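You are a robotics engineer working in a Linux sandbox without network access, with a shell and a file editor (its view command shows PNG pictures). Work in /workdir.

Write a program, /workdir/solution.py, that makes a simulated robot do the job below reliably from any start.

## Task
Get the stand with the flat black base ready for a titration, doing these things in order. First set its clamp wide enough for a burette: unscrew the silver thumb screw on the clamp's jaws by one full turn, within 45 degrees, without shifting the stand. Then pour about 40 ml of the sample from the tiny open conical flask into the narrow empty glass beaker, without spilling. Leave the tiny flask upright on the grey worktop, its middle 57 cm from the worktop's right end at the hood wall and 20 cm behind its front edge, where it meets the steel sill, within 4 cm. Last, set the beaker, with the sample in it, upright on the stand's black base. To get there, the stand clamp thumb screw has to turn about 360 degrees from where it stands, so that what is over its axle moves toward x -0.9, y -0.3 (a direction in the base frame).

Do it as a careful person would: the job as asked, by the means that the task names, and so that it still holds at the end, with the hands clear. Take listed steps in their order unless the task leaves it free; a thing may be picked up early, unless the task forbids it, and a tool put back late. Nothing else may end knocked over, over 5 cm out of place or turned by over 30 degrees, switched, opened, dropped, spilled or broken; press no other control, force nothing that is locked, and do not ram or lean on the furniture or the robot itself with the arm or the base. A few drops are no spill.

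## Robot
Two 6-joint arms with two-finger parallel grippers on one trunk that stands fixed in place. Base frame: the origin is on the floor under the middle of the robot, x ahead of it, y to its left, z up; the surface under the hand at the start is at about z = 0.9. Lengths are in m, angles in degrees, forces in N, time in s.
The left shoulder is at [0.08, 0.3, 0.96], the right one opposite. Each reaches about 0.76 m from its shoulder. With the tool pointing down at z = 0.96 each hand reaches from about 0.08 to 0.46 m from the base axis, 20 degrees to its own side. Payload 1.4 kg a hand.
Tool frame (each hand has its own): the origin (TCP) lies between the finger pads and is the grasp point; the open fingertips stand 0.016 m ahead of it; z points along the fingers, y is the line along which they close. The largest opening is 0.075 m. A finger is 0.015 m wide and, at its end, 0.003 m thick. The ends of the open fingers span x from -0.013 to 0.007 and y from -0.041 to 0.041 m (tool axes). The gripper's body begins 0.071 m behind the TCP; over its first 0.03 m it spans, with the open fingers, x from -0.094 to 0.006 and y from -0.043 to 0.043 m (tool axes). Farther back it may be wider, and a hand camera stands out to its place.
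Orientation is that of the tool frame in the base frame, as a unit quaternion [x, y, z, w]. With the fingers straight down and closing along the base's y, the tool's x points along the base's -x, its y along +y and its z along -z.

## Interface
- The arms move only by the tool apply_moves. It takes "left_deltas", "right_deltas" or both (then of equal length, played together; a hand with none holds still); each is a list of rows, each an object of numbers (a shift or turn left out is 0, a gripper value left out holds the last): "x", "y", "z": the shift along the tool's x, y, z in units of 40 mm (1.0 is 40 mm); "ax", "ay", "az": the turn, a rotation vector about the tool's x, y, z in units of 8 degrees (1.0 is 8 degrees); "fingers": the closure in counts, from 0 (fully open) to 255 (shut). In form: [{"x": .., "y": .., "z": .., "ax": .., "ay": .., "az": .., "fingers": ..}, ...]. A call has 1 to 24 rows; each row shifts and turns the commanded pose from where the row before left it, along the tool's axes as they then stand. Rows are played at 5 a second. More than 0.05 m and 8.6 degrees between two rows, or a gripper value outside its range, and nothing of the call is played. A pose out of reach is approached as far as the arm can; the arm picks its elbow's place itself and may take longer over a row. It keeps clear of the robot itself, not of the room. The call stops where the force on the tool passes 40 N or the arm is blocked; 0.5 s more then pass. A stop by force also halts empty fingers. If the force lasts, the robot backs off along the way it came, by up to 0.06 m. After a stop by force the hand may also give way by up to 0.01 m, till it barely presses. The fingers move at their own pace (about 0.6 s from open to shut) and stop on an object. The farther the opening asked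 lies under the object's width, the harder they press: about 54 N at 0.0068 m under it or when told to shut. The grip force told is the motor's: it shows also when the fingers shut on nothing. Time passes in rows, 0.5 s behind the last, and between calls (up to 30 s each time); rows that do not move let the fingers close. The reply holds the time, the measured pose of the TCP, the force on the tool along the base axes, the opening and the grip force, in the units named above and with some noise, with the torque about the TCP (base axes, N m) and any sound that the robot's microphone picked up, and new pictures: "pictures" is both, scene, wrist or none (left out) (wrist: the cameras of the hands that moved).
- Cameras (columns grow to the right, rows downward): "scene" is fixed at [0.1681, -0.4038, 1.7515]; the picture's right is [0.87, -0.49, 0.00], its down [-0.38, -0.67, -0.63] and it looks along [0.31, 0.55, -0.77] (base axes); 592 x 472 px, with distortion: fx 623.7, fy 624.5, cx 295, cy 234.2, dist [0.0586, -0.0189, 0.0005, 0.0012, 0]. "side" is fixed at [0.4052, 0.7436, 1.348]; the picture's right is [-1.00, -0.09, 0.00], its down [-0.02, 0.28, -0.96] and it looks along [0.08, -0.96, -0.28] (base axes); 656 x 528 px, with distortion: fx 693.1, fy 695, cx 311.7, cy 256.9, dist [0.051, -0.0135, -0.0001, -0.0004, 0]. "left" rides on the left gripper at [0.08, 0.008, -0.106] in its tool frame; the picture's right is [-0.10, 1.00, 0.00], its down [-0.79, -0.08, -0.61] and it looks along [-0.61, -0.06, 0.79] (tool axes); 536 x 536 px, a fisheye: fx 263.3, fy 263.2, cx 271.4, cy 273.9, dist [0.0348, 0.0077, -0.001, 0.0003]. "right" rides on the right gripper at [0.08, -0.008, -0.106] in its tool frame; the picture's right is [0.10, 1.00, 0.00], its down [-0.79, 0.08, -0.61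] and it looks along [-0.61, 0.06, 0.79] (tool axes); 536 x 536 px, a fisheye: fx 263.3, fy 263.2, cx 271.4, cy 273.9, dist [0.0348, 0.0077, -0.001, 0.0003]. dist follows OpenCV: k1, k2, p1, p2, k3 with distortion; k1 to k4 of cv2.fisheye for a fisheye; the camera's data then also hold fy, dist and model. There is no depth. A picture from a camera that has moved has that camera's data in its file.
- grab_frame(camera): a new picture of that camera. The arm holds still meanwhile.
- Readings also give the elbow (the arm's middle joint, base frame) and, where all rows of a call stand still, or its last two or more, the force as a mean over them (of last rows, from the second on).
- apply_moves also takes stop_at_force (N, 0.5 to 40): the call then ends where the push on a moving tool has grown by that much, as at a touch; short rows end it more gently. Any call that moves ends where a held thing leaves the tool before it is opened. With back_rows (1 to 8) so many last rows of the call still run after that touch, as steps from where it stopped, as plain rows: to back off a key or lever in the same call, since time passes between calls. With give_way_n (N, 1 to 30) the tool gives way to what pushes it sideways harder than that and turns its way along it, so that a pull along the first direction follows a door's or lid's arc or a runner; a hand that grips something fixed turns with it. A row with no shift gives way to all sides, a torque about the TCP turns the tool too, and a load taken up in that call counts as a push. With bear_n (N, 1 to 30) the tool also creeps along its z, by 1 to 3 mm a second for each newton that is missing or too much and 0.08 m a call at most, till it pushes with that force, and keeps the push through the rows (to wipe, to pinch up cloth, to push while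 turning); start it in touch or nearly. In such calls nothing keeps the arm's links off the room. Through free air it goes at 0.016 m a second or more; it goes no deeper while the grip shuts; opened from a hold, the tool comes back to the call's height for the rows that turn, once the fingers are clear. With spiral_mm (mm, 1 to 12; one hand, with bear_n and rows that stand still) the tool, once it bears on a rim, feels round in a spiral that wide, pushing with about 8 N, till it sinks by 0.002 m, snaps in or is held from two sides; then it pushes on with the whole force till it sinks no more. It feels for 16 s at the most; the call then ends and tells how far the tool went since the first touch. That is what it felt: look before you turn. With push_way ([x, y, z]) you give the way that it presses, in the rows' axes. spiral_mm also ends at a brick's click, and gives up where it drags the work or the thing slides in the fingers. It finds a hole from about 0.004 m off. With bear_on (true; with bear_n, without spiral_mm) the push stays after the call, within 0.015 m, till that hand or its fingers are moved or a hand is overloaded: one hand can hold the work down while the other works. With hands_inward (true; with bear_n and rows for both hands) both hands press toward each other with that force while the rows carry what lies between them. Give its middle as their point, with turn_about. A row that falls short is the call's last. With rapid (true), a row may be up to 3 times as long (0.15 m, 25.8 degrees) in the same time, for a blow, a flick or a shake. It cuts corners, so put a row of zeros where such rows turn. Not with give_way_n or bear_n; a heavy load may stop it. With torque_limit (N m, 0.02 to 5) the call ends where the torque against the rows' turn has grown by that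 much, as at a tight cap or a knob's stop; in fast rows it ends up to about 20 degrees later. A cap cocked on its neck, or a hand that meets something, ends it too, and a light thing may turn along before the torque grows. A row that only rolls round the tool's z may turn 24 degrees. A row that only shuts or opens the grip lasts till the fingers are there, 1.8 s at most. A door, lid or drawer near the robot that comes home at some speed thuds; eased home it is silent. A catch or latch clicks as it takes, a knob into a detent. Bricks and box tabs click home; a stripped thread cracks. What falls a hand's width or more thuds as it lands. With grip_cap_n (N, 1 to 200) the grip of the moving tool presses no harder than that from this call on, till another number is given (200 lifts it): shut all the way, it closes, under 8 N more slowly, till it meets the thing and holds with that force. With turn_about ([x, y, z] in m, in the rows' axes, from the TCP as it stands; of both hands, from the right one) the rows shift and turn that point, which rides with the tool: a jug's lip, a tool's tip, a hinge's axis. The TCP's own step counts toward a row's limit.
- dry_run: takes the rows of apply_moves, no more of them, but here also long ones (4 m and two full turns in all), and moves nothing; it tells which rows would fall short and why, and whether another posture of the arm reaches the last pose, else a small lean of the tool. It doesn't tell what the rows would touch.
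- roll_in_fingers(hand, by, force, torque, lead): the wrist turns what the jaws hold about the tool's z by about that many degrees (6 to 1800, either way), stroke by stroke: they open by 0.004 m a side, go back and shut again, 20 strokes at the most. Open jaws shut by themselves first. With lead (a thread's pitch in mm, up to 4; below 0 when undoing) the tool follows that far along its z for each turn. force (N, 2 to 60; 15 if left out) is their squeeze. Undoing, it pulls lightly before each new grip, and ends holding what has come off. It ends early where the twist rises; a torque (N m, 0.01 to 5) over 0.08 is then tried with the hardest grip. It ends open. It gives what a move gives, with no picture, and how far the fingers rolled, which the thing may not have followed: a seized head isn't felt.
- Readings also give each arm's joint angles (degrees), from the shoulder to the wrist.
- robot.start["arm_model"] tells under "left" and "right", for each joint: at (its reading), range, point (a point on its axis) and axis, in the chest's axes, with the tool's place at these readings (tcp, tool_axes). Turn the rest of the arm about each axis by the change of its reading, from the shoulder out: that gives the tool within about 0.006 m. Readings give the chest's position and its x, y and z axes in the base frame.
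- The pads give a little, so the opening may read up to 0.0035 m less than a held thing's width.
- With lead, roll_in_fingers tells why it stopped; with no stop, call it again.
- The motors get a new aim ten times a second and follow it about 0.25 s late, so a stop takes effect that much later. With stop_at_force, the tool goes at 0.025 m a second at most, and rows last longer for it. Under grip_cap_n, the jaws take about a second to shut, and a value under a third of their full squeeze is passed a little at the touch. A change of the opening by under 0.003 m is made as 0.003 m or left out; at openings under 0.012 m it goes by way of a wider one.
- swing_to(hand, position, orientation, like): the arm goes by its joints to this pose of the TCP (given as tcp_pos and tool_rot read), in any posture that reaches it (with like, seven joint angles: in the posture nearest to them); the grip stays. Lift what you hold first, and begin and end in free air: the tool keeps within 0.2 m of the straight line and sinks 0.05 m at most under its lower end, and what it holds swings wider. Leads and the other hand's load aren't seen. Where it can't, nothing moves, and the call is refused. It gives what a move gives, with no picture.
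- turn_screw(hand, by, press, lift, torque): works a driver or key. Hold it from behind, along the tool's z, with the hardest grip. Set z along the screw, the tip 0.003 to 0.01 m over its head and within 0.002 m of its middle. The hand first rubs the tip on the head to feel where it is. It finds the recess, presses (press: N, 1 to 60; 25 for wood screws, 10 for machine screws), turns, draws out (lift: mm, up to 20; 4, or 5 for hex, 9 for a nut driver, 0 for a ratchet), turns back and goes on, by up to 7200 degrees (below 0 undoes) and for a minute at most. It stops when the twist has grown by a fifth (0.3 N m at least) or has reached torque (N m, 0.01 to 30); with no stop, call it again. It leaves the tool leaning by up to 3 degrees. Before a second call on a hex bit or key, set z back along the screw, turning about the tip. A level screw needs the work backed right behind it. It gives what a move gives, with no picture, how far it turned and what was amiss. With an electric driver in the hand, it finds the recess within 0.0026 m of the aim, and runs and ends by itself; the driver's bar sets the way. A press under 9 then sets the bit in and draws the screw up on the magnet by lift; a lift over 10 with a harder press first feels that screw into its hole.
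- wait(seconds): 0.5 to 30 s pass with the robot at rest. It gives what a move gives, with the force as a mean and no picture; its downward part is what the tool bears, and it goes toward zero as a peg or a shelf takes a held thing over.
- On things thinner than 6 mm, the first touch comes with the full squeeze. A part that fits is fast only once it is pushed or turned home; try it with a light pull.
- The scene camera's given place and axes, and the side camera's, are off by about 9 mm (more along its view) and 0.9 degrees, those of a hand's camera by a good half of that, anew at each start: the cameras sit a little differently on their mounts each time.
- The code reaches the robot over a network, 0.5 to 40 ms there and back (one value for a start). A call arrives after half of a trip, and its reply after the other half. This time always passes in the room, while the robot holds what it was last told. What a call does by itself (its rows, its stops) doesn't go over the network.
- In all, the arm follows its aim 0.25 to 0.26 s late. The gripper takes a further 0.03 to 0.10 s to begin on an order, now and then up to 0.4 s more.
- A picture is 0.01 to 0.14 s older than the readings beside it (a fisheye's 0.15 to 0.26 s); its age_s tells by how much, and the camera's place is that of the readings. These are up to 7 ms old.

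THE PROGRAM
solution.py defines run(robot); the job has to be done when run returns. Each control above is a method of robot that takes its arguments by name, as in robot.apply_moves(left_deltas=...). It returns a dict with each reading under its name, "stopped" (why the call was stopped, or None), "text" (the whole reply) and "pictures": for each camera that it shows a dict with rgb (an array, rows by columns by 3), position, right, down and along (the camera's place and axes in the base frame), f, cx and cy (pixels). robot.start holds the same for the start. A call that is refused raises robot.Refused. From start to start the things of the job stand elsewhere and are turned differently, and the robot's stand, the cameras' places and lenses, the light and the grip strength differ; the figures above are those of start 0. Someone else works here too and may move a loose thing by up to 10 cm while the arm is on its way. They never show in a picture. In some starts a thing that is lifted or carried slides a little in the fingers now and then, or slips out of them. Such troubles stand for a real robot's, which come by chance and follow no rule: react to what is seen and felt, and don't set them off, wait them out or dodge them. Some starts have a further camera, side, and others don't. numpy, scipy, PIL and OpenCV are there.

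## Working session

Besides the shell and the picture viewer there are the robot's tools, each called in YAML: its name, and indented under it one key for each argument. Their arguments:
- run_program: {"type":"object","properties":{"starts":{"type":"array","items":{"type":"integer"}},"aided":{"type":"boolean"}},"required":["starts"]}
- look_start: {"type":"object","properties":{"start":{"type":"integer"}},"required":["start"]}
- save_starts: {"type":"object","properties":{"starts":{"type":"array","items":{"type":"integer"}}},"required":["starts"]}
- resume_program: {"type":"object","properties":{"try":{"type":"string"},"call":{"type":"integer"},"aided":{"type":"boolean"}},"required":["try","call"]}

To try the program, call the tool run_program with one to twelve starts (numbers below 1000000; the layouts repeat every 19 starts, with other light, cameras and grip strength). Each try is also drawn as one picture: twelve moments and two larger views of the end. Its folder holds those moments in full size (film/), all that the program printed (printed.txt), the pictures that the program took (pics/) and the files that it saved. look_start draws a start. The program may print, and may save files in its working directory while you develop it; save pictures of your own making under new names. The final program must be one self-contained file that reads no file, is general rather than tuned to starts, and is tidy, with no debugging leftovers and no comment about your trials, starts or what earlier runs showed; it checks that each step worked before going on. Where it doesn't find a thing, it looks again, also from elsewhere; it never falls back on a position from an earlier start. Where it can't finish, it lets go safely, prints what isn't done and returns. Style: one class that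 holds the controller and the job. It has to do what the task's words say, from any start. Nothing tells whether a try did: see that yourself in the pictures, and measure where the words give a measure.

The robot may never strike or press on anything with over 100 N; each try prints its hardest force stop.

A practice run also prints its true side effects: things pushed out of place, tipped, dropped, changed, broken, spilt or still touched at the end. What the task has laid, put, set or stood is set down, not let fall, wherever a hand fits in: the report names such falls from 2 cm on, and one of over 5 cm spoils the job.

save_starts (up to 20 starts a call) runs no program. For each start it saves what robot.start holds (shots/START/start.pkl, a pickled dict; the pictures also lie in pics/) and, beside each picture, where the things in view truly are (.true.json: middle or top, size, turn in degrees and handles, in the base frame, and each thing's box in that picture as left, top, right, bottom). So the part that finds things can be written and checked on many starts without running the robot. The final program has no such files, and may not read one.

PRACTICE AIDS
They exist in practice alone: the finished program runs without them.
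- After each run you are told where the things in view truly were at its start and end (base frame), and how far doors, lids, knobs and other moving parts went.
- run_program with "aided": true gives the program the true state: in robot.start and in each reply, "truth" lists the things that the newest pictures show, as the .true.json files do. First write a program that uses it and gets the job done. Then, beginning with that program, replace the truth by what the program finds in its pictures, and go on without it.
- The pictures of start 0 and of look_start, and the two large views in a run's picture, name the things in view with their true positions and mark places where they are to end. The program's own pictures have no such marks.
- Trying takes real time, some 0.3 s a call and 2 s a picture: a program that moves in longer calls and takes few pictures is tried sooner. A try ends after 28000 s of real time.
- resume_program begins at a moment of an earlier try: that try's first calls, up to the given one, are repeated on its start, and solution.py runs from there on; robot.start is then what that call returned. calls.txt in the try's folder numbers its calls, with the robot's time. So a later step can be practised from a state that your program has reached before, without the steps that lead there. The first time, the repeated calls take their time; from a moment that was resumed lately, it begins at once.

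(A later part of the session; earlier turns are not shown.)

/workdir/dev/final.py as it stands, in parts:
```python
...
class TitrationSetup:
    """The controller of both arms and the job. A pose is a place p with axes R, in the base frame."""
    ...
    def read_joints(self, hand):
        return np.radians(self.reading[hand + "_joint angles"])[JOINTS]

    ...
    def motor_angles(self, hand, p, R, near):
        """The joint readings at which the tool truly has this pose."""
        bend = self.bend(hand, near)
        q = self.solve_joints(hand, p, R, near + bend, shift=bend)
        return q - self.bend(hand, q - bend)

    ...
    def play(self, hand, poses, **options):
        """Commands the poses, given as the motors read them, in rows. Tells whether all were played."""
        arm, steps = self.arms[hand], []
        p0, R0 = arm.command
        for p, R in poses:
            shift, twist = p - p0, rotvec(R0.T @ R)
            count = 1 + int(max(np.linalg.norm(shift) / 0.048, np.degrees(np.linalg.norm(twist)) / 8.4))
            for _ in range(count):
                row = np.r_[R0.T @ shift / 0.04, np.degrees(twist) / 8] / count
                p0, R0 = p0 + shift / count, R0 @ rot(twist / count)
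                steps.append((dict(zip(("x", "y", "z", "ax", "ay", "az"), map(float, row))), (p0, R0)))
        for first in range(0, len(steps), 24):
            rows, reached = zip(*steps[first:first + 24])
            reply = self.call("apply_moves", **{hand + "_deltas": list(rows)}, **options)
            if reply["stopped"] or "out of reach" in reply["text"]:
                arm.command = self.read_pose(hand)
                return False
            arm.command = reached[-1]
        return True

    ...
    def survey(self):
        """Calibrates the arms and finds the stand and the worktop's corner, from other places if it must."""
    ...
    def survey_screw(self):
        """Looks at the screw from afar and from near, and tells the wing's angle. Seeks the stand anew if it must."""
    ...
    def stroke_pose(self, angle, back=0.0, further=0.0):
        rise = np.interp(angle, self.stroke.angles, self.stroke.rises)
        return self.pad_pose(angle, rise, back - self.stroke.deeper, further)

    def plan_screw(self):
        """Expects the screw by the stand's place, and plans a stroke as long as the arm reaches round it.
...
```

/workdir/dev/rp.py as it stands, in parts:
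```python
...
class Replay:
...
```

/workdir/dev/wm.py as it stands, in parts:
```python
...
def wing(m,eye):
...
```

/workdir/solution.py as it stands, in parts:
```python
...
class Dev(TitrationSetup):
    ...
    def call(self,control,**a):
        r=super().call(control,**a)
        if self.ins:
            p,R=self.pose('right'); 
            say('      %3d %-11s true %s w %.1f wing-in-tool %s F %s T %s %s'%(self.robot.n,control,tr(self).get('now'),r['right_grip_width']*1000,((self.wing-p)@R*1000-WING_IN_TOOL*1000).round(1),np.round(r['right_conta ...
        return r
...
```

run_program:
  starts: [225,223,207,211,220,219]
  aided: true

```text
start 225: the program ran to its end; ended at 189 s after 112 calls; force stops 0; side effects: none; picture: runs/030_start225/film.png
truly, at the start (base frame, m): stand clamp thumb screw middle [0.607, -0.092, 1.11], turned to 0.0 degrees (shut 0.0, open 720.0); tiny conical flask middle [0.55, 0.151, 0.953], turned 49.0 degrees; narrow beaker middle [0.545, 0.05, 0.941], turned -84.0 degrees; hood worktop middle [0.775, 0.905, 0.885], turned -90.0 degrees; retort stand base top [0.567, -0.087, 0.919], turned -90.0 degrees; spare hose middle [0.477, -0.26, 0.892]; heat knob middle [0.479, 0.335, 0.966], turned to 0.0 degrees (shut 0.0, open 270.0); stir knob middle [0.479, 0.24, 0.966], turned to 90.0 degrees (shut 0.0, open 270.0); pliers middle [0.521, -0.341, 0.907], turned 173.0 degrees; pliers handle middle [0.507, -0.368, 0.907], turned to -0.0 degrees (shut 0.0, open 24.0); hotplate power switch middle [0.549, 0.208, 0.929], turned to 11.0 degrees (shut -11.0, open 11.0); hotplate stirrer middle [0.563, 0.288, 1.15], turned -90.0 degrees; white wipe middle [0.542, -0.436, 0.901], its own corners [[0.486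, -0.409, 0.901], [0.489, -0.409, 0.902], [0.598, -0.412, 0.902], [0.595, -0.412, 0.901]], 55% lying open; cold water valve middle [0.33, -0.501, 1.135], turned to 180.0 degrees (shut 0.0, open 180.0); filter flask middle [0.63, -0.321, 0.975], turned -90.0 degrees; vacuum hose middle [0.366, -0.581, 0.706]
truly, at the end (base frame, m): stand clamp thumb screw middle [0.607, -0.092, 1.11], turned to 139.8 degrees (shut 0.0, open 720.0); tiny conical flask middle [0.55, 0.151, 0.953], turned 49.0 degrees; narrow beaker middle [0.545, 0.05, 0.941], turned -84.0 degrees; hood worktop middle [0.775, 0.905, 0.885], turned -90.0 degrees; retort stand base top [0.567, -0.087, 0.919], turned -90.0 degrees; cold water valve middle [0.33, -0.501, 1.135], turned to 180.0 degrees (shut 0.0, open 180.0); air valve middle [0.33, -0.501, 1.209], turned to -0.0 degrees (shut 0.0, open 180.0); pump plug middle [0.341, -0.505, 0.985], turned -117.0 degrees; nitrogen valve middle [0.33, -0.501, 1.279], turned to -0.0 degrees (shut 0.0, open 180.0); heat knob middle [0.479, 0.335, 0.966], turned to 0.0 degrees (shut 0.0, open 270.0); stir knob middle [0.479, 0.24, 0.966], turned to 90.0 degrees (shut 0.0, open 270.0); spare hose middle [0.477, -0.26, 0.892]; pliers handle middle [0.507, -0.368, 0.907], turned to -0.0 degrees (shut 0.0, open 24.0); pliers middle [0.521, -0.341, 0.907], turned 173.0 degrees; large flask middle [0.598, 0.29, 1.101], turned -104.0 degrees; thermometer middle [0.598, 0.286, 1.166], turned -135.0 degrees
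truly, parts that move: stand clamp thumb screw turns from 0 (shut) to 720 (open) degrees: 0 at the start, 0 to 139.8 on the way, 139.8 at the end; heat knob turns from 0 (shut) to 270 (open) degrees: 0 at the start, 0 to 0 on the way, 0 at the end; stir knob turns from 0 (shut) to 270 (open) degrees: 90 at the start, 90 to 90 on the way, 90 at the end; pliers handle turns from 0 (shut) to 24 (open) degrees: -0 at the start, -0 to -0 on the way, -0 at the end; hotplate power switch turns from -11 (shut) to 11 (open) degrees: 11 at the start, 11 to 11 on the way, 11 at the end; cold water valve turns from 0 (shut) to 180 (open) degrees: 180 at the start, 180 to 180 on the way, 180 at the end; air valve turns from 0 (shut) to 180 (open) degrees: -0 at the start, -0 to -0 on the way, -0 at the end; nitrogen valve turns from 0 (shut) to 180 (open) degrees: -0 at the start, -0 to -0 on the way, -0 at the end
Stopping, since the right hand does not reach [ 0.622 -0.105  1.109].
Not done: unscrewing the clamp, pouring the sample, placing the flask, placing the beaker.

start 223: the program ran to its end; ended at 361 s after 224 calls; force stops 0; side effects: none; picture: runs/030_start223/film.png
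truly, at the start (base frame, m): stand clamp thumb screw middle [0.557, -0.192, 1.11], turned to 0.0 degrees (shut 0.0, open 720.0); tiny conical flask middle [0.48, 0.057, 0.953], turned 92.0 degrees; narrow beaker middle [0.507, -0.033, 0.941], turned -87.0 degrees; hood worktop middle [0.725, 0.805, 0.885], turned -90.0 degrees; retort stand base top [0.517, -0.187, 0.919], turned -90.0 degrees; heat knob middle [0.429, 0.235, 0.966], turned to 0.0 degrees (shut 0.0, open 270.0); pump plug middle [0.291, -0.605, 0.985], turned -117.0 degrees; cold water valve middle [0.28, -0.601, 1.135], turned to 180.0 degrees (shut 0.0, open 180.0); stir knob middle [0.429, 0.14, 0.966], turned to 90.0 degrees (shut 0.0, open 270.0); air valve middle [0.28, -0.601, 1.209], turned to -0.0 degrees (shut 0.0, open 180.0); pliers handle middle [0.457, -0.468, 0.907], turned to -0.0 degrees (shut 0.0, open 24.0); spare hose middle [0.427, -0.36, 0.892]; pliers middle [0.471, -0.441, 0.907], turned 173.0 degrees; hotplate stirrer middle [0.513, 0.188, 1.15], turned -90.0 degrees; large flask middle [0.548, 0.19, 1.101], turned -104.0 degrees; nitrogen valve middle [0.28, -0.601, 1.279], turned to -0.0 degrees (shut 0.0, open 180.0)
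truly, at the end (base frame, m): stand clamp thumb screw middle [0.557, -0.192, 1.11], turned to 363.4 degrees (shut 0.0, open 720.0); tiny conical flask middle [0.48, 0.057, 0.953], turned 92.0 degrees; narrow beaker middle [0.507, -0.033, 0.941], turned -87.0 degrees; hood worktop middle [0.725, 0.805, 0.885], turned -90.0 degrees; retort stand base top [0.517, -0.188, 0.919], turned -90.0 degrees; heat knob middle [0.429, 0.235, 0.966], turned to 0.0 degrees (shut 0.0, open 270.0); spare hose middle [0.427, -0.36, 0.892]; stand clamp jaw middle [0.527, -0.175, 1.109], turned to 0.1 degrees (shut 0.0, open 55.0); stir knob middle [0.429, 0.14, 0.966], turned to 90.0 degrees (shut 0.0, open 270.0); cold water valve middle [0.28, -0.601, 1.135], turned to 180.0 degrees (shut 0.0, open 180.0); air valve middle [0.28, -0.601, 1.209], turned to -0.0 degrees (shut 0.0, open 180.0); pliers middle [0.471, -0.441, 0.907], turned 173.0 degrees; large flask middle [0.548, 0.19, 1.101], turned -104.0 degrees; pliers handle middle [0.457, -0.468, 0.907], turned to -0.0 degrees (shut 0.0, open 24.0); thermometer middle [0.548, 0.186, 1.166], turned -135.0 degrees; nitrogen valve middle [0.28, -0.601, 1.279], turned to -0.0 degrees (shut 0.0, open 180.0)
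truly, parts that move: stand clamp thumb screw turns from 0 (shut) to 720 (open) degrees: 0 at the start, 0 to 363.4 on the way, 363.4 at the end; heat knob turns from 0 (shut) to 270 (open) degrees: 0 at the start, 0 to 0 on the way, 0 at the end; cold water valve turns from 0 (shut) to 180 (open) degrees: 180 at the start, 180 to 180 on the way, 180 at the end; stir knob turns from 0 (shut) to 270 (open) degrees: 90 at the start, 90 to 90 on the way, 90 at the end; air valve turns from 0 (shut) to 180 (open) degrees: -0 at the start, -0 to -0 on the way, -0 at the end; pliers handle turns from 0 (shut) to 24 (open) degrees: -0 at the start, -0 to -0 on the way, -0 at the end; nitrogen valve turns from 0 (shut) to 180 (open) degrees: -0 at the start, -0 to -0 on the way, -0 at the end; hotplate power switch turns from -11 (shut) to 11 (open) degrees: 11 at the start, 11 to 11 on the way, 11 at the end
Not done: pouring the sample, placing the flask, placing the beaker.

start 207: the program ran to its end; ended at 279 s after 170 calls; force stops 0; side effects: none; picture: runs/030_start207/film.png
truly, at the start (base frame, m): stand clamp thumb screw middle [0.557, -0.092, 1.11], turned to 0.0 degrees (shut 0.0, open 720.0); tiny conical flask middle [0.5, 0.162, 0.953], turned 173.0 degrees; narrow beaker middle [0.442, 0.062, 0.941], turned -109.0 degrees; hood worktop middle [0.725, 0.905, 0.885], turned -90.0 degrees; retort stand base top [0.517, -0.087, 0.919], turned -90.0 degrees; pliers middle [0.471, -0.341, 0.907], turned 173.0 degrees; spare hose middle [0.427, -0.26, 0.892]; pliers handle middle [0.457, -0.368, 0.907], turned to -0.0 degrees (shut 0.0, open 24.0); funnel adaptor middle [0.58, -0.329, 1.059], turned -90.0 degrees; filter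 flask middle [0.58, -0.321, 0.975], turned -90.0 degrees; funnel clamp middle [0.58, -0.366, 1.09], turned -90.0 degrees; white wipe middle [0.492, -0.436, 0.901], its own corners [[0.436, -0.409, 0.901], [0.439, -0.409, 0.902], [0.548, -0.412, 0.902], [0.545, -0.412, 0.901]], 55% lying open; filter cake middle [0.58, -0.322, 1.146], turned -47.0 degrees; filter funnel middle [0.58, -0.322, 1.167], turned -62.0 degrees; pump plug middle [0.291, -0.505, 0.985], turned -117.0 degrees; spout cap middle [0.615, -0.414, 1.032], turned -172.0 degrees
truly, at the end (base frame, m): stand clamp thumb screw middle [0.557, -0.093, 1.11], turned to 382.3 degrees (shut 0.0, open 720.0); tiny conical flask middle [0.5, 0.162, 0.953], turned 173.0 degrees; narrow beaker middle [0.442, 0.062, 0.941], turned -109.0 degrees; hood worktop middle [0.725, 0.905, 0.885], turned -90.0 degrees; retort stand base top [0.517, -0.088, 0.919], turned -90.0 degrees; cold water valve middle [0.28, -0.501, 1.135], turned to 180.0 degrees (shut 0.0, open 180.0); air valve middle [0.28, -0.501, 1.209], turned to -0.0 degrees (shut 0.0, open 180.0); heat knob middle [0.429, 0.335, 0.966], turned to 0.0 degrees (shut 0.0, open 270.0); stir knob middle [0.429, 0.24, 0.966], turned to 90.0 degrees (shut 0.0, open 270.0); nitrogen valve middle [0.28, -0.501, 1.279], turned to -0.0 degrees (shut 0.0, open 180.0); pump plug middle [0.291, -0.505, 0.985], turned -117.0 degrees; spare hose middle [0.427, -0.26, 0.892]; pliers middle [0.471, -0.341, 0.907], turned 173.0 degrees; pliers handle middle [0.457, -0.368, 0.907], turned to -0.0 degrees (shut 0.0, open 24.0); large flask middle [0.548, 0.29, 1.101], turned -104.0 degrees; thermometer middle [0.548, 0.286, 1.166], turned -135.0 degrees
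truly, parts that move: stand clamp thumb screw turns from 0 (shut) to 720 (open) degrees: 0 at the start, 0 to 382.3 on the way, 382.3 at the end; pliers handle turns from 0 (shut) to 24 (open) degrees: -0 at the start, -0 to -0 on the way, -0 at the end; cold water valve turns from 0 (shut) to 180 (open) degrees: 180 at the start, 180 to 180 on the way, 180 at the end; air valve turns from 0 (shut) to 180 (open) degrees: -0 at the start, -0 to -0 on the way, -0 at the end; heat knob turns from 0 (shut) to 270 (open) degrees: 0 at the start, 0 to 0 on the way, 0 at the end; stir knob turns from 0 (shut) to 270 (open) degrees: 90 at the start, 90 to 90 on the way, 90 at the end; stand clamp jaw turns from 0 (shut) to 55 (open) degrees: 0.1 at the start, 0.1 to 0.1 on the way, 0.1 at the end; hotplate power switch turns from -11 (shut) to 11 (open) degrees: 11 at the start, 11 to 11 on the way, 11 at the end
Not done: pouring the sample, placing the flask, placing the beaker.

start 211: the program ran to its end; ended at 244 s after 151 calls; force stops 0; side effects: none; picture: runs/030_start211/film.png
truly, at the start (base frame, m): stand clamp thumb screw middle [0.607, -0.042, 1.11], turned to 0.0 degrees (shut 0.0, open 720.0); tiny conical flask middle [0.514, 0.205, 0.953], turned 108.0 degrees; narrow beaker middle [0.478, 0.106, 0.941], turned -178.0 degrees; hood worktop middle [0.775, 0.955, 0.885], turned -90.0 degrees; retort stand base top [0.567, -0.037, 0.919], turned -90.0 degrees; spare hose middle [0.477, -0.21, 0.892]; stir knob middle [0.479, 0.29, 0.966], turned to 90.0 degrees (shut 0.0, open 270.0); pump plug middle [0.341, -0.455, 0.985], turned -117.0 degrees; pliers handle middle [0.507, -0.318, 0.907], turned to -0.0 degrees (shut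 0.0, open 24.0); pliers middle [0.521, -0.291, 0.907], turned 173.0 degrees; heat knob middle [0.479, 0.385, 0.966], turned to 0.0 degrees (shut 0.0, open 270.0); white wipe middle [0.542, -0.386, 0.901], its own corners [[0.486, -0.359, 0.901], [0.489, -0.359, 0.902], [0.598, -0.362, 0.902], [0.595, -0.362, 0.901]], 55% lying open; hotplate stirrer middle [0.563, 0.338, 1.15], turned -90.0 degrees; cold water valve middle [0.33, -0.451, 1.135], turned to 180.0 degrees (shut 0.0, open 180.0); vacuum hose middle [0.366, -0.531, 0.706]; filter flask middle [0.63, -0.271, 0.975], turned -90.0 degrees
truly, at the end (base frame, m): stand clamp thumb screw middle [0.607, -0.042, 1.11], turned to 351.7 degrees (shut 0.0, open 720.0); tiny conical flask middle [0.514, 0.205, 0.953], turned 108.0 degrees; narrow beaker middle [0.478, 0.106, 0.941], turned -178.0 degrees; hood worktop middle [0.775, 0.955, 0.885], turned -90.0 degrees; retort stand base top [0.567, -0.037, 0.919], turned -90.0 degrees; cold water valve middle [0.33, -0.451, 1.135], turned to 180.0 degrees (shut 0.0, open 180.0); air valve middle [0.33, -0.451, 1.209], turned to -0.0 degrees (shut 0.0, open 180.0); pump plug middle [0.341, -0.455, 0.985], turned -117.0 degrees; nitrogen valve middle [0.33, -0.451, 1.279], turned to -0.0 degrees (shut 0.0, open 180.0); stir knob middle [0.479, 0.29, 0.966], turned to 90.0 degrees (shut 0.0, open 270.0); heat knob middle [0.479, 0.385, 0.966], turned to 0.0 degrees (shut 0.0, open 270.0); spare hose middle [0.477, -0.21, 0.892]; pliers handle middle [0.507, -0.318, 0.907], turned to -0.0 degrees (shut 0.0, open 24.0); pliers middle [0.521, -0.291, 0.907], turned 173.0 degrees; second hood grey valve middle [0.346, -0.635, 1.108], turned to 0.0 degrees (shut 0.0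, open 180.0); second hood black valve middle [0.346, -0.635, 1.186], turned to 0.0 degrees (shut 0.0, open 180.0)
truly, parts that move: stand clamp thumb screw turns from 0 (shut) to 720 (open) degrees: 0 at the start, 0 to 351.7 on the way, 351.7 at the end; stir knob turns from 0 (shut) to 270 (open) degrees: 90 at the start, 90 to 90 on the way, 90 at the end; pliers handle turns from 0 (shut) to 24 (open) degrees: -0 at the start, -0 to -0 on the way, -0 at the end; heat knob turns from 0 (shut) to 270 (open) degrees: 0 at the start, 0 to 0 on the way, 0 at the end; cold water valve turns from 0 (shut) to 180 (open) degrees: 180 at the start, 180 to 180 on the way, 180 at the end; air valve turns from 0 (shut) to 180 (open) degrees: -0 at the start, -0 to -0 on the way, -0 at the end; nitrogen valve turns from 0 (shut) to 180 (open) degrees: -0 at the start, -0 to -0 on the way, -0 at the end; stand clamp jaw turns from 0 (shut) to 55 (open) degrees: 0.1 at the start, 0.1 to 0.1 on the way, 0.1 at the end
Not done: pouring the sample, placing the flask, placing the beaker.

start 220: the program ran to its end; ended at 303 s after 187 calls; force stops 0; side effects: none; picture: runs/030_start220/film.png
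truly, at the start (base frame, m): stand clamp thumb screw middle [0.607, -0.092, 1.11], turned to 0.0 degrees (shut 0.0, open 720.0); tiny conical flask middle [0.534, 0.147, 0.953], turned 148.0 degrees; narrow beaker middle [0.48, 0.05, 0.941], turned -90.0 degrees; hood worktop middle [0.775, 0.905, 0.885], turned -90.0 degrees; retort stand base top [0.567, -0.087, 0.919], turned -90.0 degrees; spare hose middle [0.477, -0.26, 0.892]; heat knob middle [0.479, 0.335, 0.966], turned to 0.0 degrees (shut 0.0, open 270.0); stir knob middle [0.479, 0.24, 0.966], turned to 90.0 degrees (shut 0.0, open 270.0); pliers middle [0.521, -0.341, 0.907], turned 173.0 degrees; pliers handle middle [0.507, -0.368, 0.907], turned to -0.0 degrees (shut 0.0, open 24.0); pump plug middle [0.341, -0.505, 0.985], turned -117.0 degrees; hotplate power switch middle [0.549, 0.208, 0.929], turned to 11.0 degrees (shut -11.0, open 11.0); white wipe middle [0.542, -0.436, 0.901], its own corners [[0.486, -0.409, 0.901], [0.489, -0.409, 0.902], [0.598, -0.412, 0.902], [0.595, -0.412, 0.901]], 55% lying open; hotplate stirrer middle [0.563, 0.288, 1.15], turned -90.0 degrees; cold water valve middle [0.33, -0.501, 1.135], turned to 180.0 degrees (shut 0.0, open 180.0); filter flask middle [0.63, -0.321, 0.975], turned -90.0 degrees
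truly, at the end (base frame, m): stand clamp thumb screw middle [0.607, -0.092, 1.11], turned to 371.8 degrees (shut 0.0, open 720.0); tiny conical flask middle [0.534, 0.147, 0.953], turned 148.0 degrees; narrow beaker middle [0.48, 0.05, 0.941], turned -90.0 degrees; hood worktop middle [0.775, 0.905, 0.885], turned -90.0 degrees; retort stand base top [0.567, -0.087, 0.919], turned -90.0 degrees; cold water valve middle [0.33, -0.501, 1.135], turned to 180.0 degrees (shut 0.0, open 180.0); air valve middle [0.33, -0.501, 1.209], turned to -0.0 degrees (shut 0.0, open 180.0); pump plug middle [0.341, -0.505, 0.985], turned -117.0 degrees; nitrogen valve middle [0.33, -0.501, 1.279], turned to -0.0 degrees (shut 0.0, open 180.0); heat knob middle [0.479, 0.335, 0.966], turned to 0.0 degrees (shut 0.0, open 270.0); stir knob middle [0.479, 0.24, 0.966], turned to 90.0 degrees (shut 0.0, open 270.0); spare hose middle [0.477, -0.26, 0.892]; pliers middle [0.521, -0.341, 0.907], turned 173.0 degrees; pliers handle middle [0.507, -0.368, 0.907], turned to -0.0 degrees (shut 0.0, open 24.0); large flask middle [0.598, 0.29, 1.101], turned -104.0 degrees; thermometer middle [0.598, 0.286, 1.166], turned -135.0 degrees
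truly, parts that move: stand clamp thumb screw turns from 0 (shut) to 720 (open) degrees: 0 at the start, 0 to 371.8 on the way, 371.8 at the end; heat knob turns from 0 (shut) to 270 (open) degrees: 0 at the start, 0 to 0 on the way, 0 at the end; stir knob turns from 0 (shut) to 270 (open) degrees: 90 at the start, 90 to 90 on the way, 90 at the end; pliers handle turns from 0 (shut) to 24 (open) degrees: -0 at the start, -0 to -0 on the way, -0 at the end; hotplate power switch turns from -11 (shut) to 11 (open) degrees: 11 at the start, 11 to 11 on the way, 11 at the end; cold water valve turns from 0 (shut) to 180 (open) degrees: 180 at the start, 180 to 180 on the way, 180 at the end; air valve turns from 0 (shut) to 180 (open) degrees: -0 at the start, -0 to -0 on the way, -0 at the end; nitrogen valve turns from 0 (shut) to 180 (open) degrees: -0 at the start, -0 to -0 on the way, -0 at the end
Not done: pouring the sample, placing the flask, placing the beaker.

start 219: the program ran to its end; ended at 418 s after 260 calls; force stops 0; side effects: none; picture: runs/030_start219/film.png
truly, at the start (base frame, m): stand clamp thumb screw middle [0.607, -0.142, 1.11], turned to 0.0 degrees (shut 0.0, open 720.0); tiny conical flask middle [0.542, 0.096, 0.953], turned 89.0 degrees; narrow beaker middle [0.48, 0.0, 0.941], turned -90.0 degrees; hood worktop middle [0.775, 0.855, 0.885], turned -90.0 degrees; retort stand base top [0.567, -0.137, 0.919], turned -90.0 degrees; spare hose middle [0.477, -0.31, 0.892]; heat knob middle [0.479, 0.285, 0.966], turned to 0.0 degrees (shut 0.0, open 270.0); stir knob middle [0.479, 0.19, 0.966], turned to 90.0 degrees (shut 0.0, open 270.0); pliers middle [0.521, -0.391, 0.907], turned 173.0 degrees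; pliers handle middle [0.507, -0.418, 0.907], turned to -0.0 degrees (shut 0.0, open 24.0); pump plug middle [0.341, -0.555, 0.985], turned -117.0 degrees; hotplate stirrer middle [0.563, 0.238, 1.15], turned -90.0 degrees; hotplate power switch middle [0.549, 0.158, 0.929], turned to 11.0 degrees (shut -11.0, open 11.0); white wipe middle [0.542, -0.486, 0.901], its own corners [[0.486, -0.459, 0.901], [0.489, -0.459, 0.902], [0.598, -0.462, 0.902], [0.595, -0.462, 0.901]], 55% lying open; filter flask middle [0.63, -0.371, 0.975], turned -90.0 degrees; retort stand middle [0.579, -0.115, 1.21], turned -90.0 degrees
truly, at the end (base frame, m): stand clamp thumb screw middle [0.607, -0.143, 1.11], turned to 531.5 degrees (shut 0.0, open 720.0); tiny conical flask middle [0.542, 0.096, 0.953], turned 89.0 degrees; narrow beaker middle [0.48, 0.0, 0.941], turned -90.0 degrees; hood worktop middle [0.775, 0.855, 0.885], turned -90.0 degrees; retort stand base top [0.567, -0.138, 0.919], turned -90.0 degrees; cold water valve middle [0.33, -0.551, 1.135], turned to 180.0 degrees (shut 0.0, open 180.0); heat knob middle [0.479, 0.285, 0.966], turned to 0.0 degrees (shut 0.0, open 270.0); air valve middle [0.33, -0.551, 1.209], turned to -0.0 degrees (shut 0.0, open 180.0); stir knob middle [0.479, 0.19, 0.966], turned to 90.0 degrees (shut 0.0, open 270.0); pump plug middle [0.341, -0.555, 0.985], turned -117.0 degrees; nitrogen valve middle [0.33, -0.551, 1.279], turned to -0.0 degrees (shut 0.0, open 180.0); spare hose middle [0.477, -0.31, 0.892]; pliers middle [0.521, -0.391, 0.907], turned 173.0 degrees; pliers handle middle [0.507, -0.418, 0.907], turned to -0.0 degrees (shut 0.0, open 24.0); large flask middle [0.598, 0.24, 1.101], turned -104.0 degrees; thermometer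 middle [0.598, 0.236, 1.166], turned -135.0 degrees
truly, parts that move: stand clamp thumb screw turns from 0 (shut) to 720 (open) degrees: 0 at the start, 0 to 531.5 on the way, 531.5 at the end; heat knob turns from 0 (shut) to 270 (open) degrees: 0 at the start, 0 to 0 on the way, 0 at the end; stir knob turns from 0 (shut) to 270 (open) degrees: 90 at the start, 90 to 90 on the way, 90 at the end; pliers handle turns from 0 (shut) to 24 (open) degrees: -0 at the start, -0 to -0 on the way, -0 at the end; hotplate power switch turns from -11 (shut) to 11 (open) degrees: 11 at the start, 11 to 11 on the way, 11 at the end; cold water valve turns from 0 (shut) to 180 (open) degrees: 180 at the start, 180 to 180 on the way, 180 at the end; air valve turns from 0 (shut) to 180 (open) degrees: -0 at the start, -0 to -0 on the way, -0 at the end; nitrogen valve turns from 0 (shut) to 180 (open) degrees: -0 at the start, -0 to -0 on the way, -0 at the end
Not done: pouring the sample, placing the flask, placing the beaker.
```

```bash
cd /workdir; cp dev/final.py solution.py; head -1 runs/030_start225/dbg.txt; tail -12 runs/030_start225/dbg.txt | cut -c1-150; echo; cut -c1-140 runs/030_start219/dbg.txt | grep -v " wait " | grep -v "^   follow" | sed 's/apply_moves//; s/wing-in-tool//; s/ T \[.*\] / /'
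```

```text
stroke namespace(angles=(41, np.int64(92), np.int64(122)), rises=(np.float64(59.0), np.int64(94), np.int64(101)), deeper=0.0)
       96 wait        true 139.8 w 4.4 wing-in-tool [-1.7 -2.6  1.8] F [-4.  0.  0.] T [ 0.2  0.1 -0.1] 
       97 apply_moves true 139.8 w 29.4 wing-in-tool [-1.8 -2.8  1.9] F [ 1. -1. -0.] T [ 0. -0.  0.] 
       98 apply_moves true 139.8 w 29.4 wing-in-tool [18.4  5.4 17.7] F [ 6.  1. -2.] T [ 0.  0. -0.] 
   gone 40.7
wing 120 0.58 [0.5 0.  0.5] true 139.8 [0.607, -0.092, 1.11]
INJ [0.3 2.9 0.7] -19 count error 0
STROKE angle 300.0 wanted 220.0 call 107
      108 apply_moves true 139.8 w 29.4 wing-in-tool [ 12.9 -11.8  19.2] F [ 2. -0.  2.] T [0. 0. 0.] 
      109 apply_moves true 139.8 w 29.4 wing-in-tool [ 12.9 -11.8  19.1] F [ 3. -1.  2.] T [0. 0. 0.] 
      110 apply_moves true 139.8 w 29.4 wing-in-tool [  7.4   0.9 141.8] F [2. 0. 2.] T [0. 0. 0.] 
      111 apply_moves true 139.8 w 29.4 wing-in-tool [-299.5  205.9  212.9] F [0. 1. 1.] T [ 0. -0. -0.] 
      112 apply_moves true 139.8 w 29.4 wing-in-tool [-299.7  205.3  213.1] F [0. 0. 0.] T [-0. -0.  0.] 

stroke namespace(angles=(41, np.int64(92), np.int64(122)), rises=(np.float64(58.0), np.int64(94), np.int64(101)), deeper=0.0)
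wing 160 0.63 [ 0.5  0.  -1.5] true 0.0 [0.607, -0.142, 1.11]
INJ [ 0.4 -2.3  2.3] 6 count error 0
STROKE angle 160 wanted 360.0 call 73
       74  true 0.0 w 30.4  [18.6 -8.1 18.5] F [-7.  1. -3.] 
       75  true 0.0 w 30.4  [1.1 1.1 0.8] F [-6.  0. -4.] 
   miss [-1.1 -1.1 -0.8] [ 0.  -0.1 -0.4]
       76  true 66.3 w 0.0  [-9.2 -1.4  0.7] F [-5. -1. -4.] 
   grip 0.0 0.0 6.9
       78  true 66.3 w 30.0  [-10.7  -2.    0.9] F [ 4. -1.  1.] 
       79  true 66.3 w 30.0  [ 12.  -11.6  13.3] F [6. 1. 1.] 
   gone 0.0
wing 50 0.59 [1.  0.  0.5] true 66.3 [0.607, -0.142, 1.11]
wing 50 0.51 [ 1.5  1.  -0.5] true 66.3 [0.607, -0.142, 1.11]
INJ [-0.2 -2.9 -1.4] -2 count error -176
STROKE angle 50.0 wanted 470.0 call 109
      110  true 66.3 w 30.8  [13.6 -7.6 17.4] F [ 4. -1.  1.] 
      111  true 66.3 w 30.8  [0.3 0.9 0.4] F [-8.  0. -4.] 
   miss [-0.2 -0.9 -0.4] [ 0.2 -0.1 -0.2]
      112  true 70.1 w 4.2  [-0.7  1.5  0.2] F [-3. -2.  1.] 
   grip 0.0 0.0042 12.4
      114  true 139.6 w 4.6  [-4.2  1.4 -0.7] F [-4.  0.  0.] 
      115  true 140.4 w 4.6  [-4.5  1.4 -0.4] F [-2.  0.  2.] 
      117  true 140.6 w 29.6  [-2.6  0.7 -0.8] F [-4.  0.  1.] 
      118  true 140.6 w 29.6  [16.2  6.6 16.2] F [ 4.  0. -1.] 
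   gone 71.7
wing 120 0.58 [0. 0. 2.] true 140.6 [0.607, -0.142, 1.11]
INJ [ 0.7  0.5 -0.7] -2 count error -181
STROKE angle 120.0 wanted 400.0 call 127
      128  true 140.6 w 29.6  [ 12.5 -11.4  17.7] F [-6.  0. -4.] 
      129  true 140.6 w 29.6  [ 0.1  1.9 -1.2] F [-7. -0. -3.] 
   miss [-0.1 -1.9  1.2] [ 0.2 -0.2 -0.9]
      130  true 140.6 w 21.7  [-0.7 -1.4 -1.3] F [-6. -1.  0.] 
   grip 0.0175 0.0217 15.0
      132  true 182.1 w 21.7  [-2.2  1.4 -0.7] F [ 1. -0.  2.] 
      134  true 182.3 w 29.6  [-1.9 -0.5 -0.2] F [-1.  1.  2.] 
      135  true 197.6 w 29.6  [ 11.9 -13.7  17.2] F [ 5.  0. -1.] 
   gone 52.7
wing 0 0.62 [-0.5  0.   0.5] true 197.6 [0.607, -0.142, 1.11]
INJ [-1.5  3.4 -0.3] 1 count error -178
STROKE angle 180.0 wanted 340.0 call 144
      145  true 197.6 w 29.6  [12.2 -9.5 16.4] F [ 6. -2.  3.] 
      146  true 197.5 w 29.6  [-0.5 -0.5 -0.7] F [-8. -0. -4.] 
   miss [0.5 0.5 0.7] [ 0.2 -0.2 -0.4]
      147  true 241.6 w 6.5  [-0.7  0.3  0.7] F [-3. -2. -0.] 
   grip 0.0 0.0065 11.8
      149  true 316.7 w 6.5  [-4.1  0.   0.7] F [-5.  0.  0.] 
      150  true 320.1 w 6.5  [-4.1 -0.2  0.5] F [-4. -2.  0.] 
      152  true 320.1 w 29.6  [-4.8 -0.1  0.8] F [ 2. -1. -1.] 
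      153  true 320.1 w 29.6  [12.4  4.4 18.1] F [ 3.  0. -2.] 
   gone 121.0
wing 120 0.63 [ 0.  -0.5  1. ] true 320.1 [0.608, -0.142, 1.11]
INJ [-2.4 -1.   0.6] 20 count error -180
STROKE angle 300.0 wanted 220.0 call 162
      163  true 320.1 w 29.6  [ 15.4 -10.9  15.7] F [ 9. -2.  3.] 
      164  true 318.1 w 29.6  [-0.4 -0.1  0.6] F [-9.  0. -4.] 
   miss [ 0.4  0.  -0.5] [ 0.1 -0.3 -0.8]
      165  true 318.1 w 19.4  [-1.8  1.7  0.8] F [ 5. -2.  3.] 
   grip 0.0175 0.0194 14.7
      167  true 315.6 w 16.7  [0.6 1.2 1.6] F [ 0. -1.  1.] stopped in row 10 (right hand): the held 
      169  true 315.6 w 29.6  [0.6 1.2 1.5] F [ 0. -1. -0.] 
      170  true 315.6 w 29.6  [15.5 -7.6 16.7] F [5. 1. 1.] 
   gone 33.3
wing 115 0.62 [0.  0.  0.5] true 315.6 [0.608, -0.142, 1.11]
wing 115 0.66 [-0.5 -0.5  1.5] true 315.6 [0.608, -0.142, 1.11]
INJ [-4.1  2.6 -2.3] -2 count error -181
STROKE angle 295.0 wanted 225.0 call 200
      201  true 315.6 w 30.0  [13.4 -8.6 18.1] F [-6.  0. -3.] 
      202  true 308.9 w 30.0  [ 2.2 -0.5  5.3] F [-7. -2. -2.] 
      203  true 308.9 w 30.0  [ 3.3 -6.1 10.7] F [ 9. -2.  4.] 
      204  true 301.6 w 30.0  [-3.8 -0.2 -4.4] F [-6. -1. -2.] 
      205  true 319.6 w 30.0  [ 5.7 -2.2 12.6] F [12. -1.  4.] 
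      206  true 319.6 w 30.0  [-2.5  0.7 -3.1] F [-8.  0. -5.] 
   miss [1.5 0.2 1.6] [0.  0.  0.5]
      207  true 319.6 w 21.7  [-1.5  2.9 -2.6] F [-6.  1. -0.] 
   grip 0.0175 0.0217 14.6
      209  true 361.6 w 21.7  [-4.5  3.4 -1.5] F [3. 1. 2.] 
      211  true 361.7 w 29.6  [-3.9  0.4 -1. ] F [-2.  1.  2.] 
      212  true 376.7 w 29.6  [ 11.2 -13.3  14.3] F [ 2.  0. -1.] 
   gone 53.0
wing 0 0.61 [-0.5  0.  -1. ] true 376.7 [0.607, -0.143, 1.11]
INJ [0.1 2.8 0.4] -8 count error -177
STROKE angle 360.0 wanted 160.0 call 221
      222  true 376.7 w 29.6  [ 9.1 -8.6 13.9] F [ 1. -1.  1.] 
      223  true 376.7 w 29.6  [-1.4  2.3 -2.6] F [-10.   0.  -3.] 
   miss [ 0.1 -1.7  1.2] [ 0.3 -0.3 -0.3]
      224  true 418.9 w 6.1  [-5.7 -2.1 -3.2] F [-2. -1. -0.] stopped in row 1 (right hand): the h
   grip 0.0 0.0061 34.9
      226  true 495.7 w 6.5  [-4.5 -1.4 -2. ] F [-5.  0.  1.] 
      227  true 499.9 w 6.8  [-4.8 -1.4 -1.5] F [-3. -0.  1.] 
      229  true 499.9 w 29.6  [-4.3 -0.6 -1.8] F [-3.  0.  0.] 
      230  true 499.9 w 29.6  [14.   5.7 15. ] F [ 7. -0. -2.] 
   gone 121.0
wing 120 0.62 [ 0.  0. -1.] true 499.9 [0.607, -0.143, 1.11]
INJ [-2.  -3.7 -0.9] 10 count error -180
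STROKE angle 480.0 wanted 40.0 call 239
      240  true 499.9 w 29.6  [12.  -7.8 14.2] F [ 7. -0.  2.] 
      241  true 499.9 w 29.6  [-0.2  2.1  0. ] F [-4.  0. -1.] 
   miss [-1.1 -1.5 -1.5] [0.3 0.1 0. ]
      242  true 499.9 w 20.9  [-0.5  0.9 -0.7] F [-8.  1. -0.] 
   grip 0.0175 0.0209 13.4
      244  true 529.8 w 20.5  [-2.  -0.3 -0.3] F [ 0. -0.  1.] 
      246  true 529.8 w 29.6  [-2.  -0.7 -0.4] F [ 1. -0.  2.] 
      247  true 531.5 w 29.6  [13.4 -6.3 14.1] F [4. 1. 2.] 
   gone 39.7
wing 150 0.6 [-0.5 -0.5 -1. ] true 531.5 [0.607, -0.143, 1.11]
```

```bash
cd /workdir/dev; export OMP_NUM_THREADS=1; cat > t81.py <<'E'
import sys,numpy as np,rp,final as F
from final import *
np.set_printoptions(precision=4,suppress=True,linewidth=200)
for run in sys.argv[1:]:
    r=rp.Replay(run); j=F.TitrationSetup(r); j.survey(); j.plan_screw(); w=j.wing.copy()
    def show():
        q=j.read_joints('right'); out=[]
        for ang,back in [(26,0),(30,0),(30,-0.004),(30,-0.008),(30,-0.012),(41,0)]:
            try: out.append(np.degrees(j.motor_angles('right',*j.stroke_pose(ang,back),q))[2].round(1))
            except Trouble as e: out.append(None)
        print(run,j.stroke.rises,[None if o is None else float(o) for o in out])
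    show(); j.survey_screw(); print((j.wing-w)*1000); show()
E
python3 t81.py 030_start225 030_start211 030_start220
```

```text
030_start225 (np.float64(59.0), np.int64(94), np.int64(101)) [24.8, 30.7, 28.3, 25.4, 21.1, 41.5]
[ 2. -1.  1.]
030_start225 (np.float64(59.0), np.int64(94), np.int64(101)) [None, 26.4, 22.9, None, None, 39.0]
030_start211 (np.float64(54.0), np.int64(94), np.int64(101)) [38.6, 41.7, 40.6, 39.4, 38.2, 49.2]
[-1.  -2.5  0. ]
030_start211 (np.float64(54.0), np.int64(94), np.int64(101)) [39.7, 42.6, 41.6, 40.5, 39.3, 50.0]
030_start220 (np.float64(54.0), np.int64(94), np.int64(101)) [33.8, 37.6, 36.5, 35.4, 34.1, 46.3]
[-2.5 -1.   1.5]
030_start220 (np.float64(54.0), np.int64(94), np.int64(101)) [35.1, 38.7, 37.7, 36.7, 35.5, 47.1]
```

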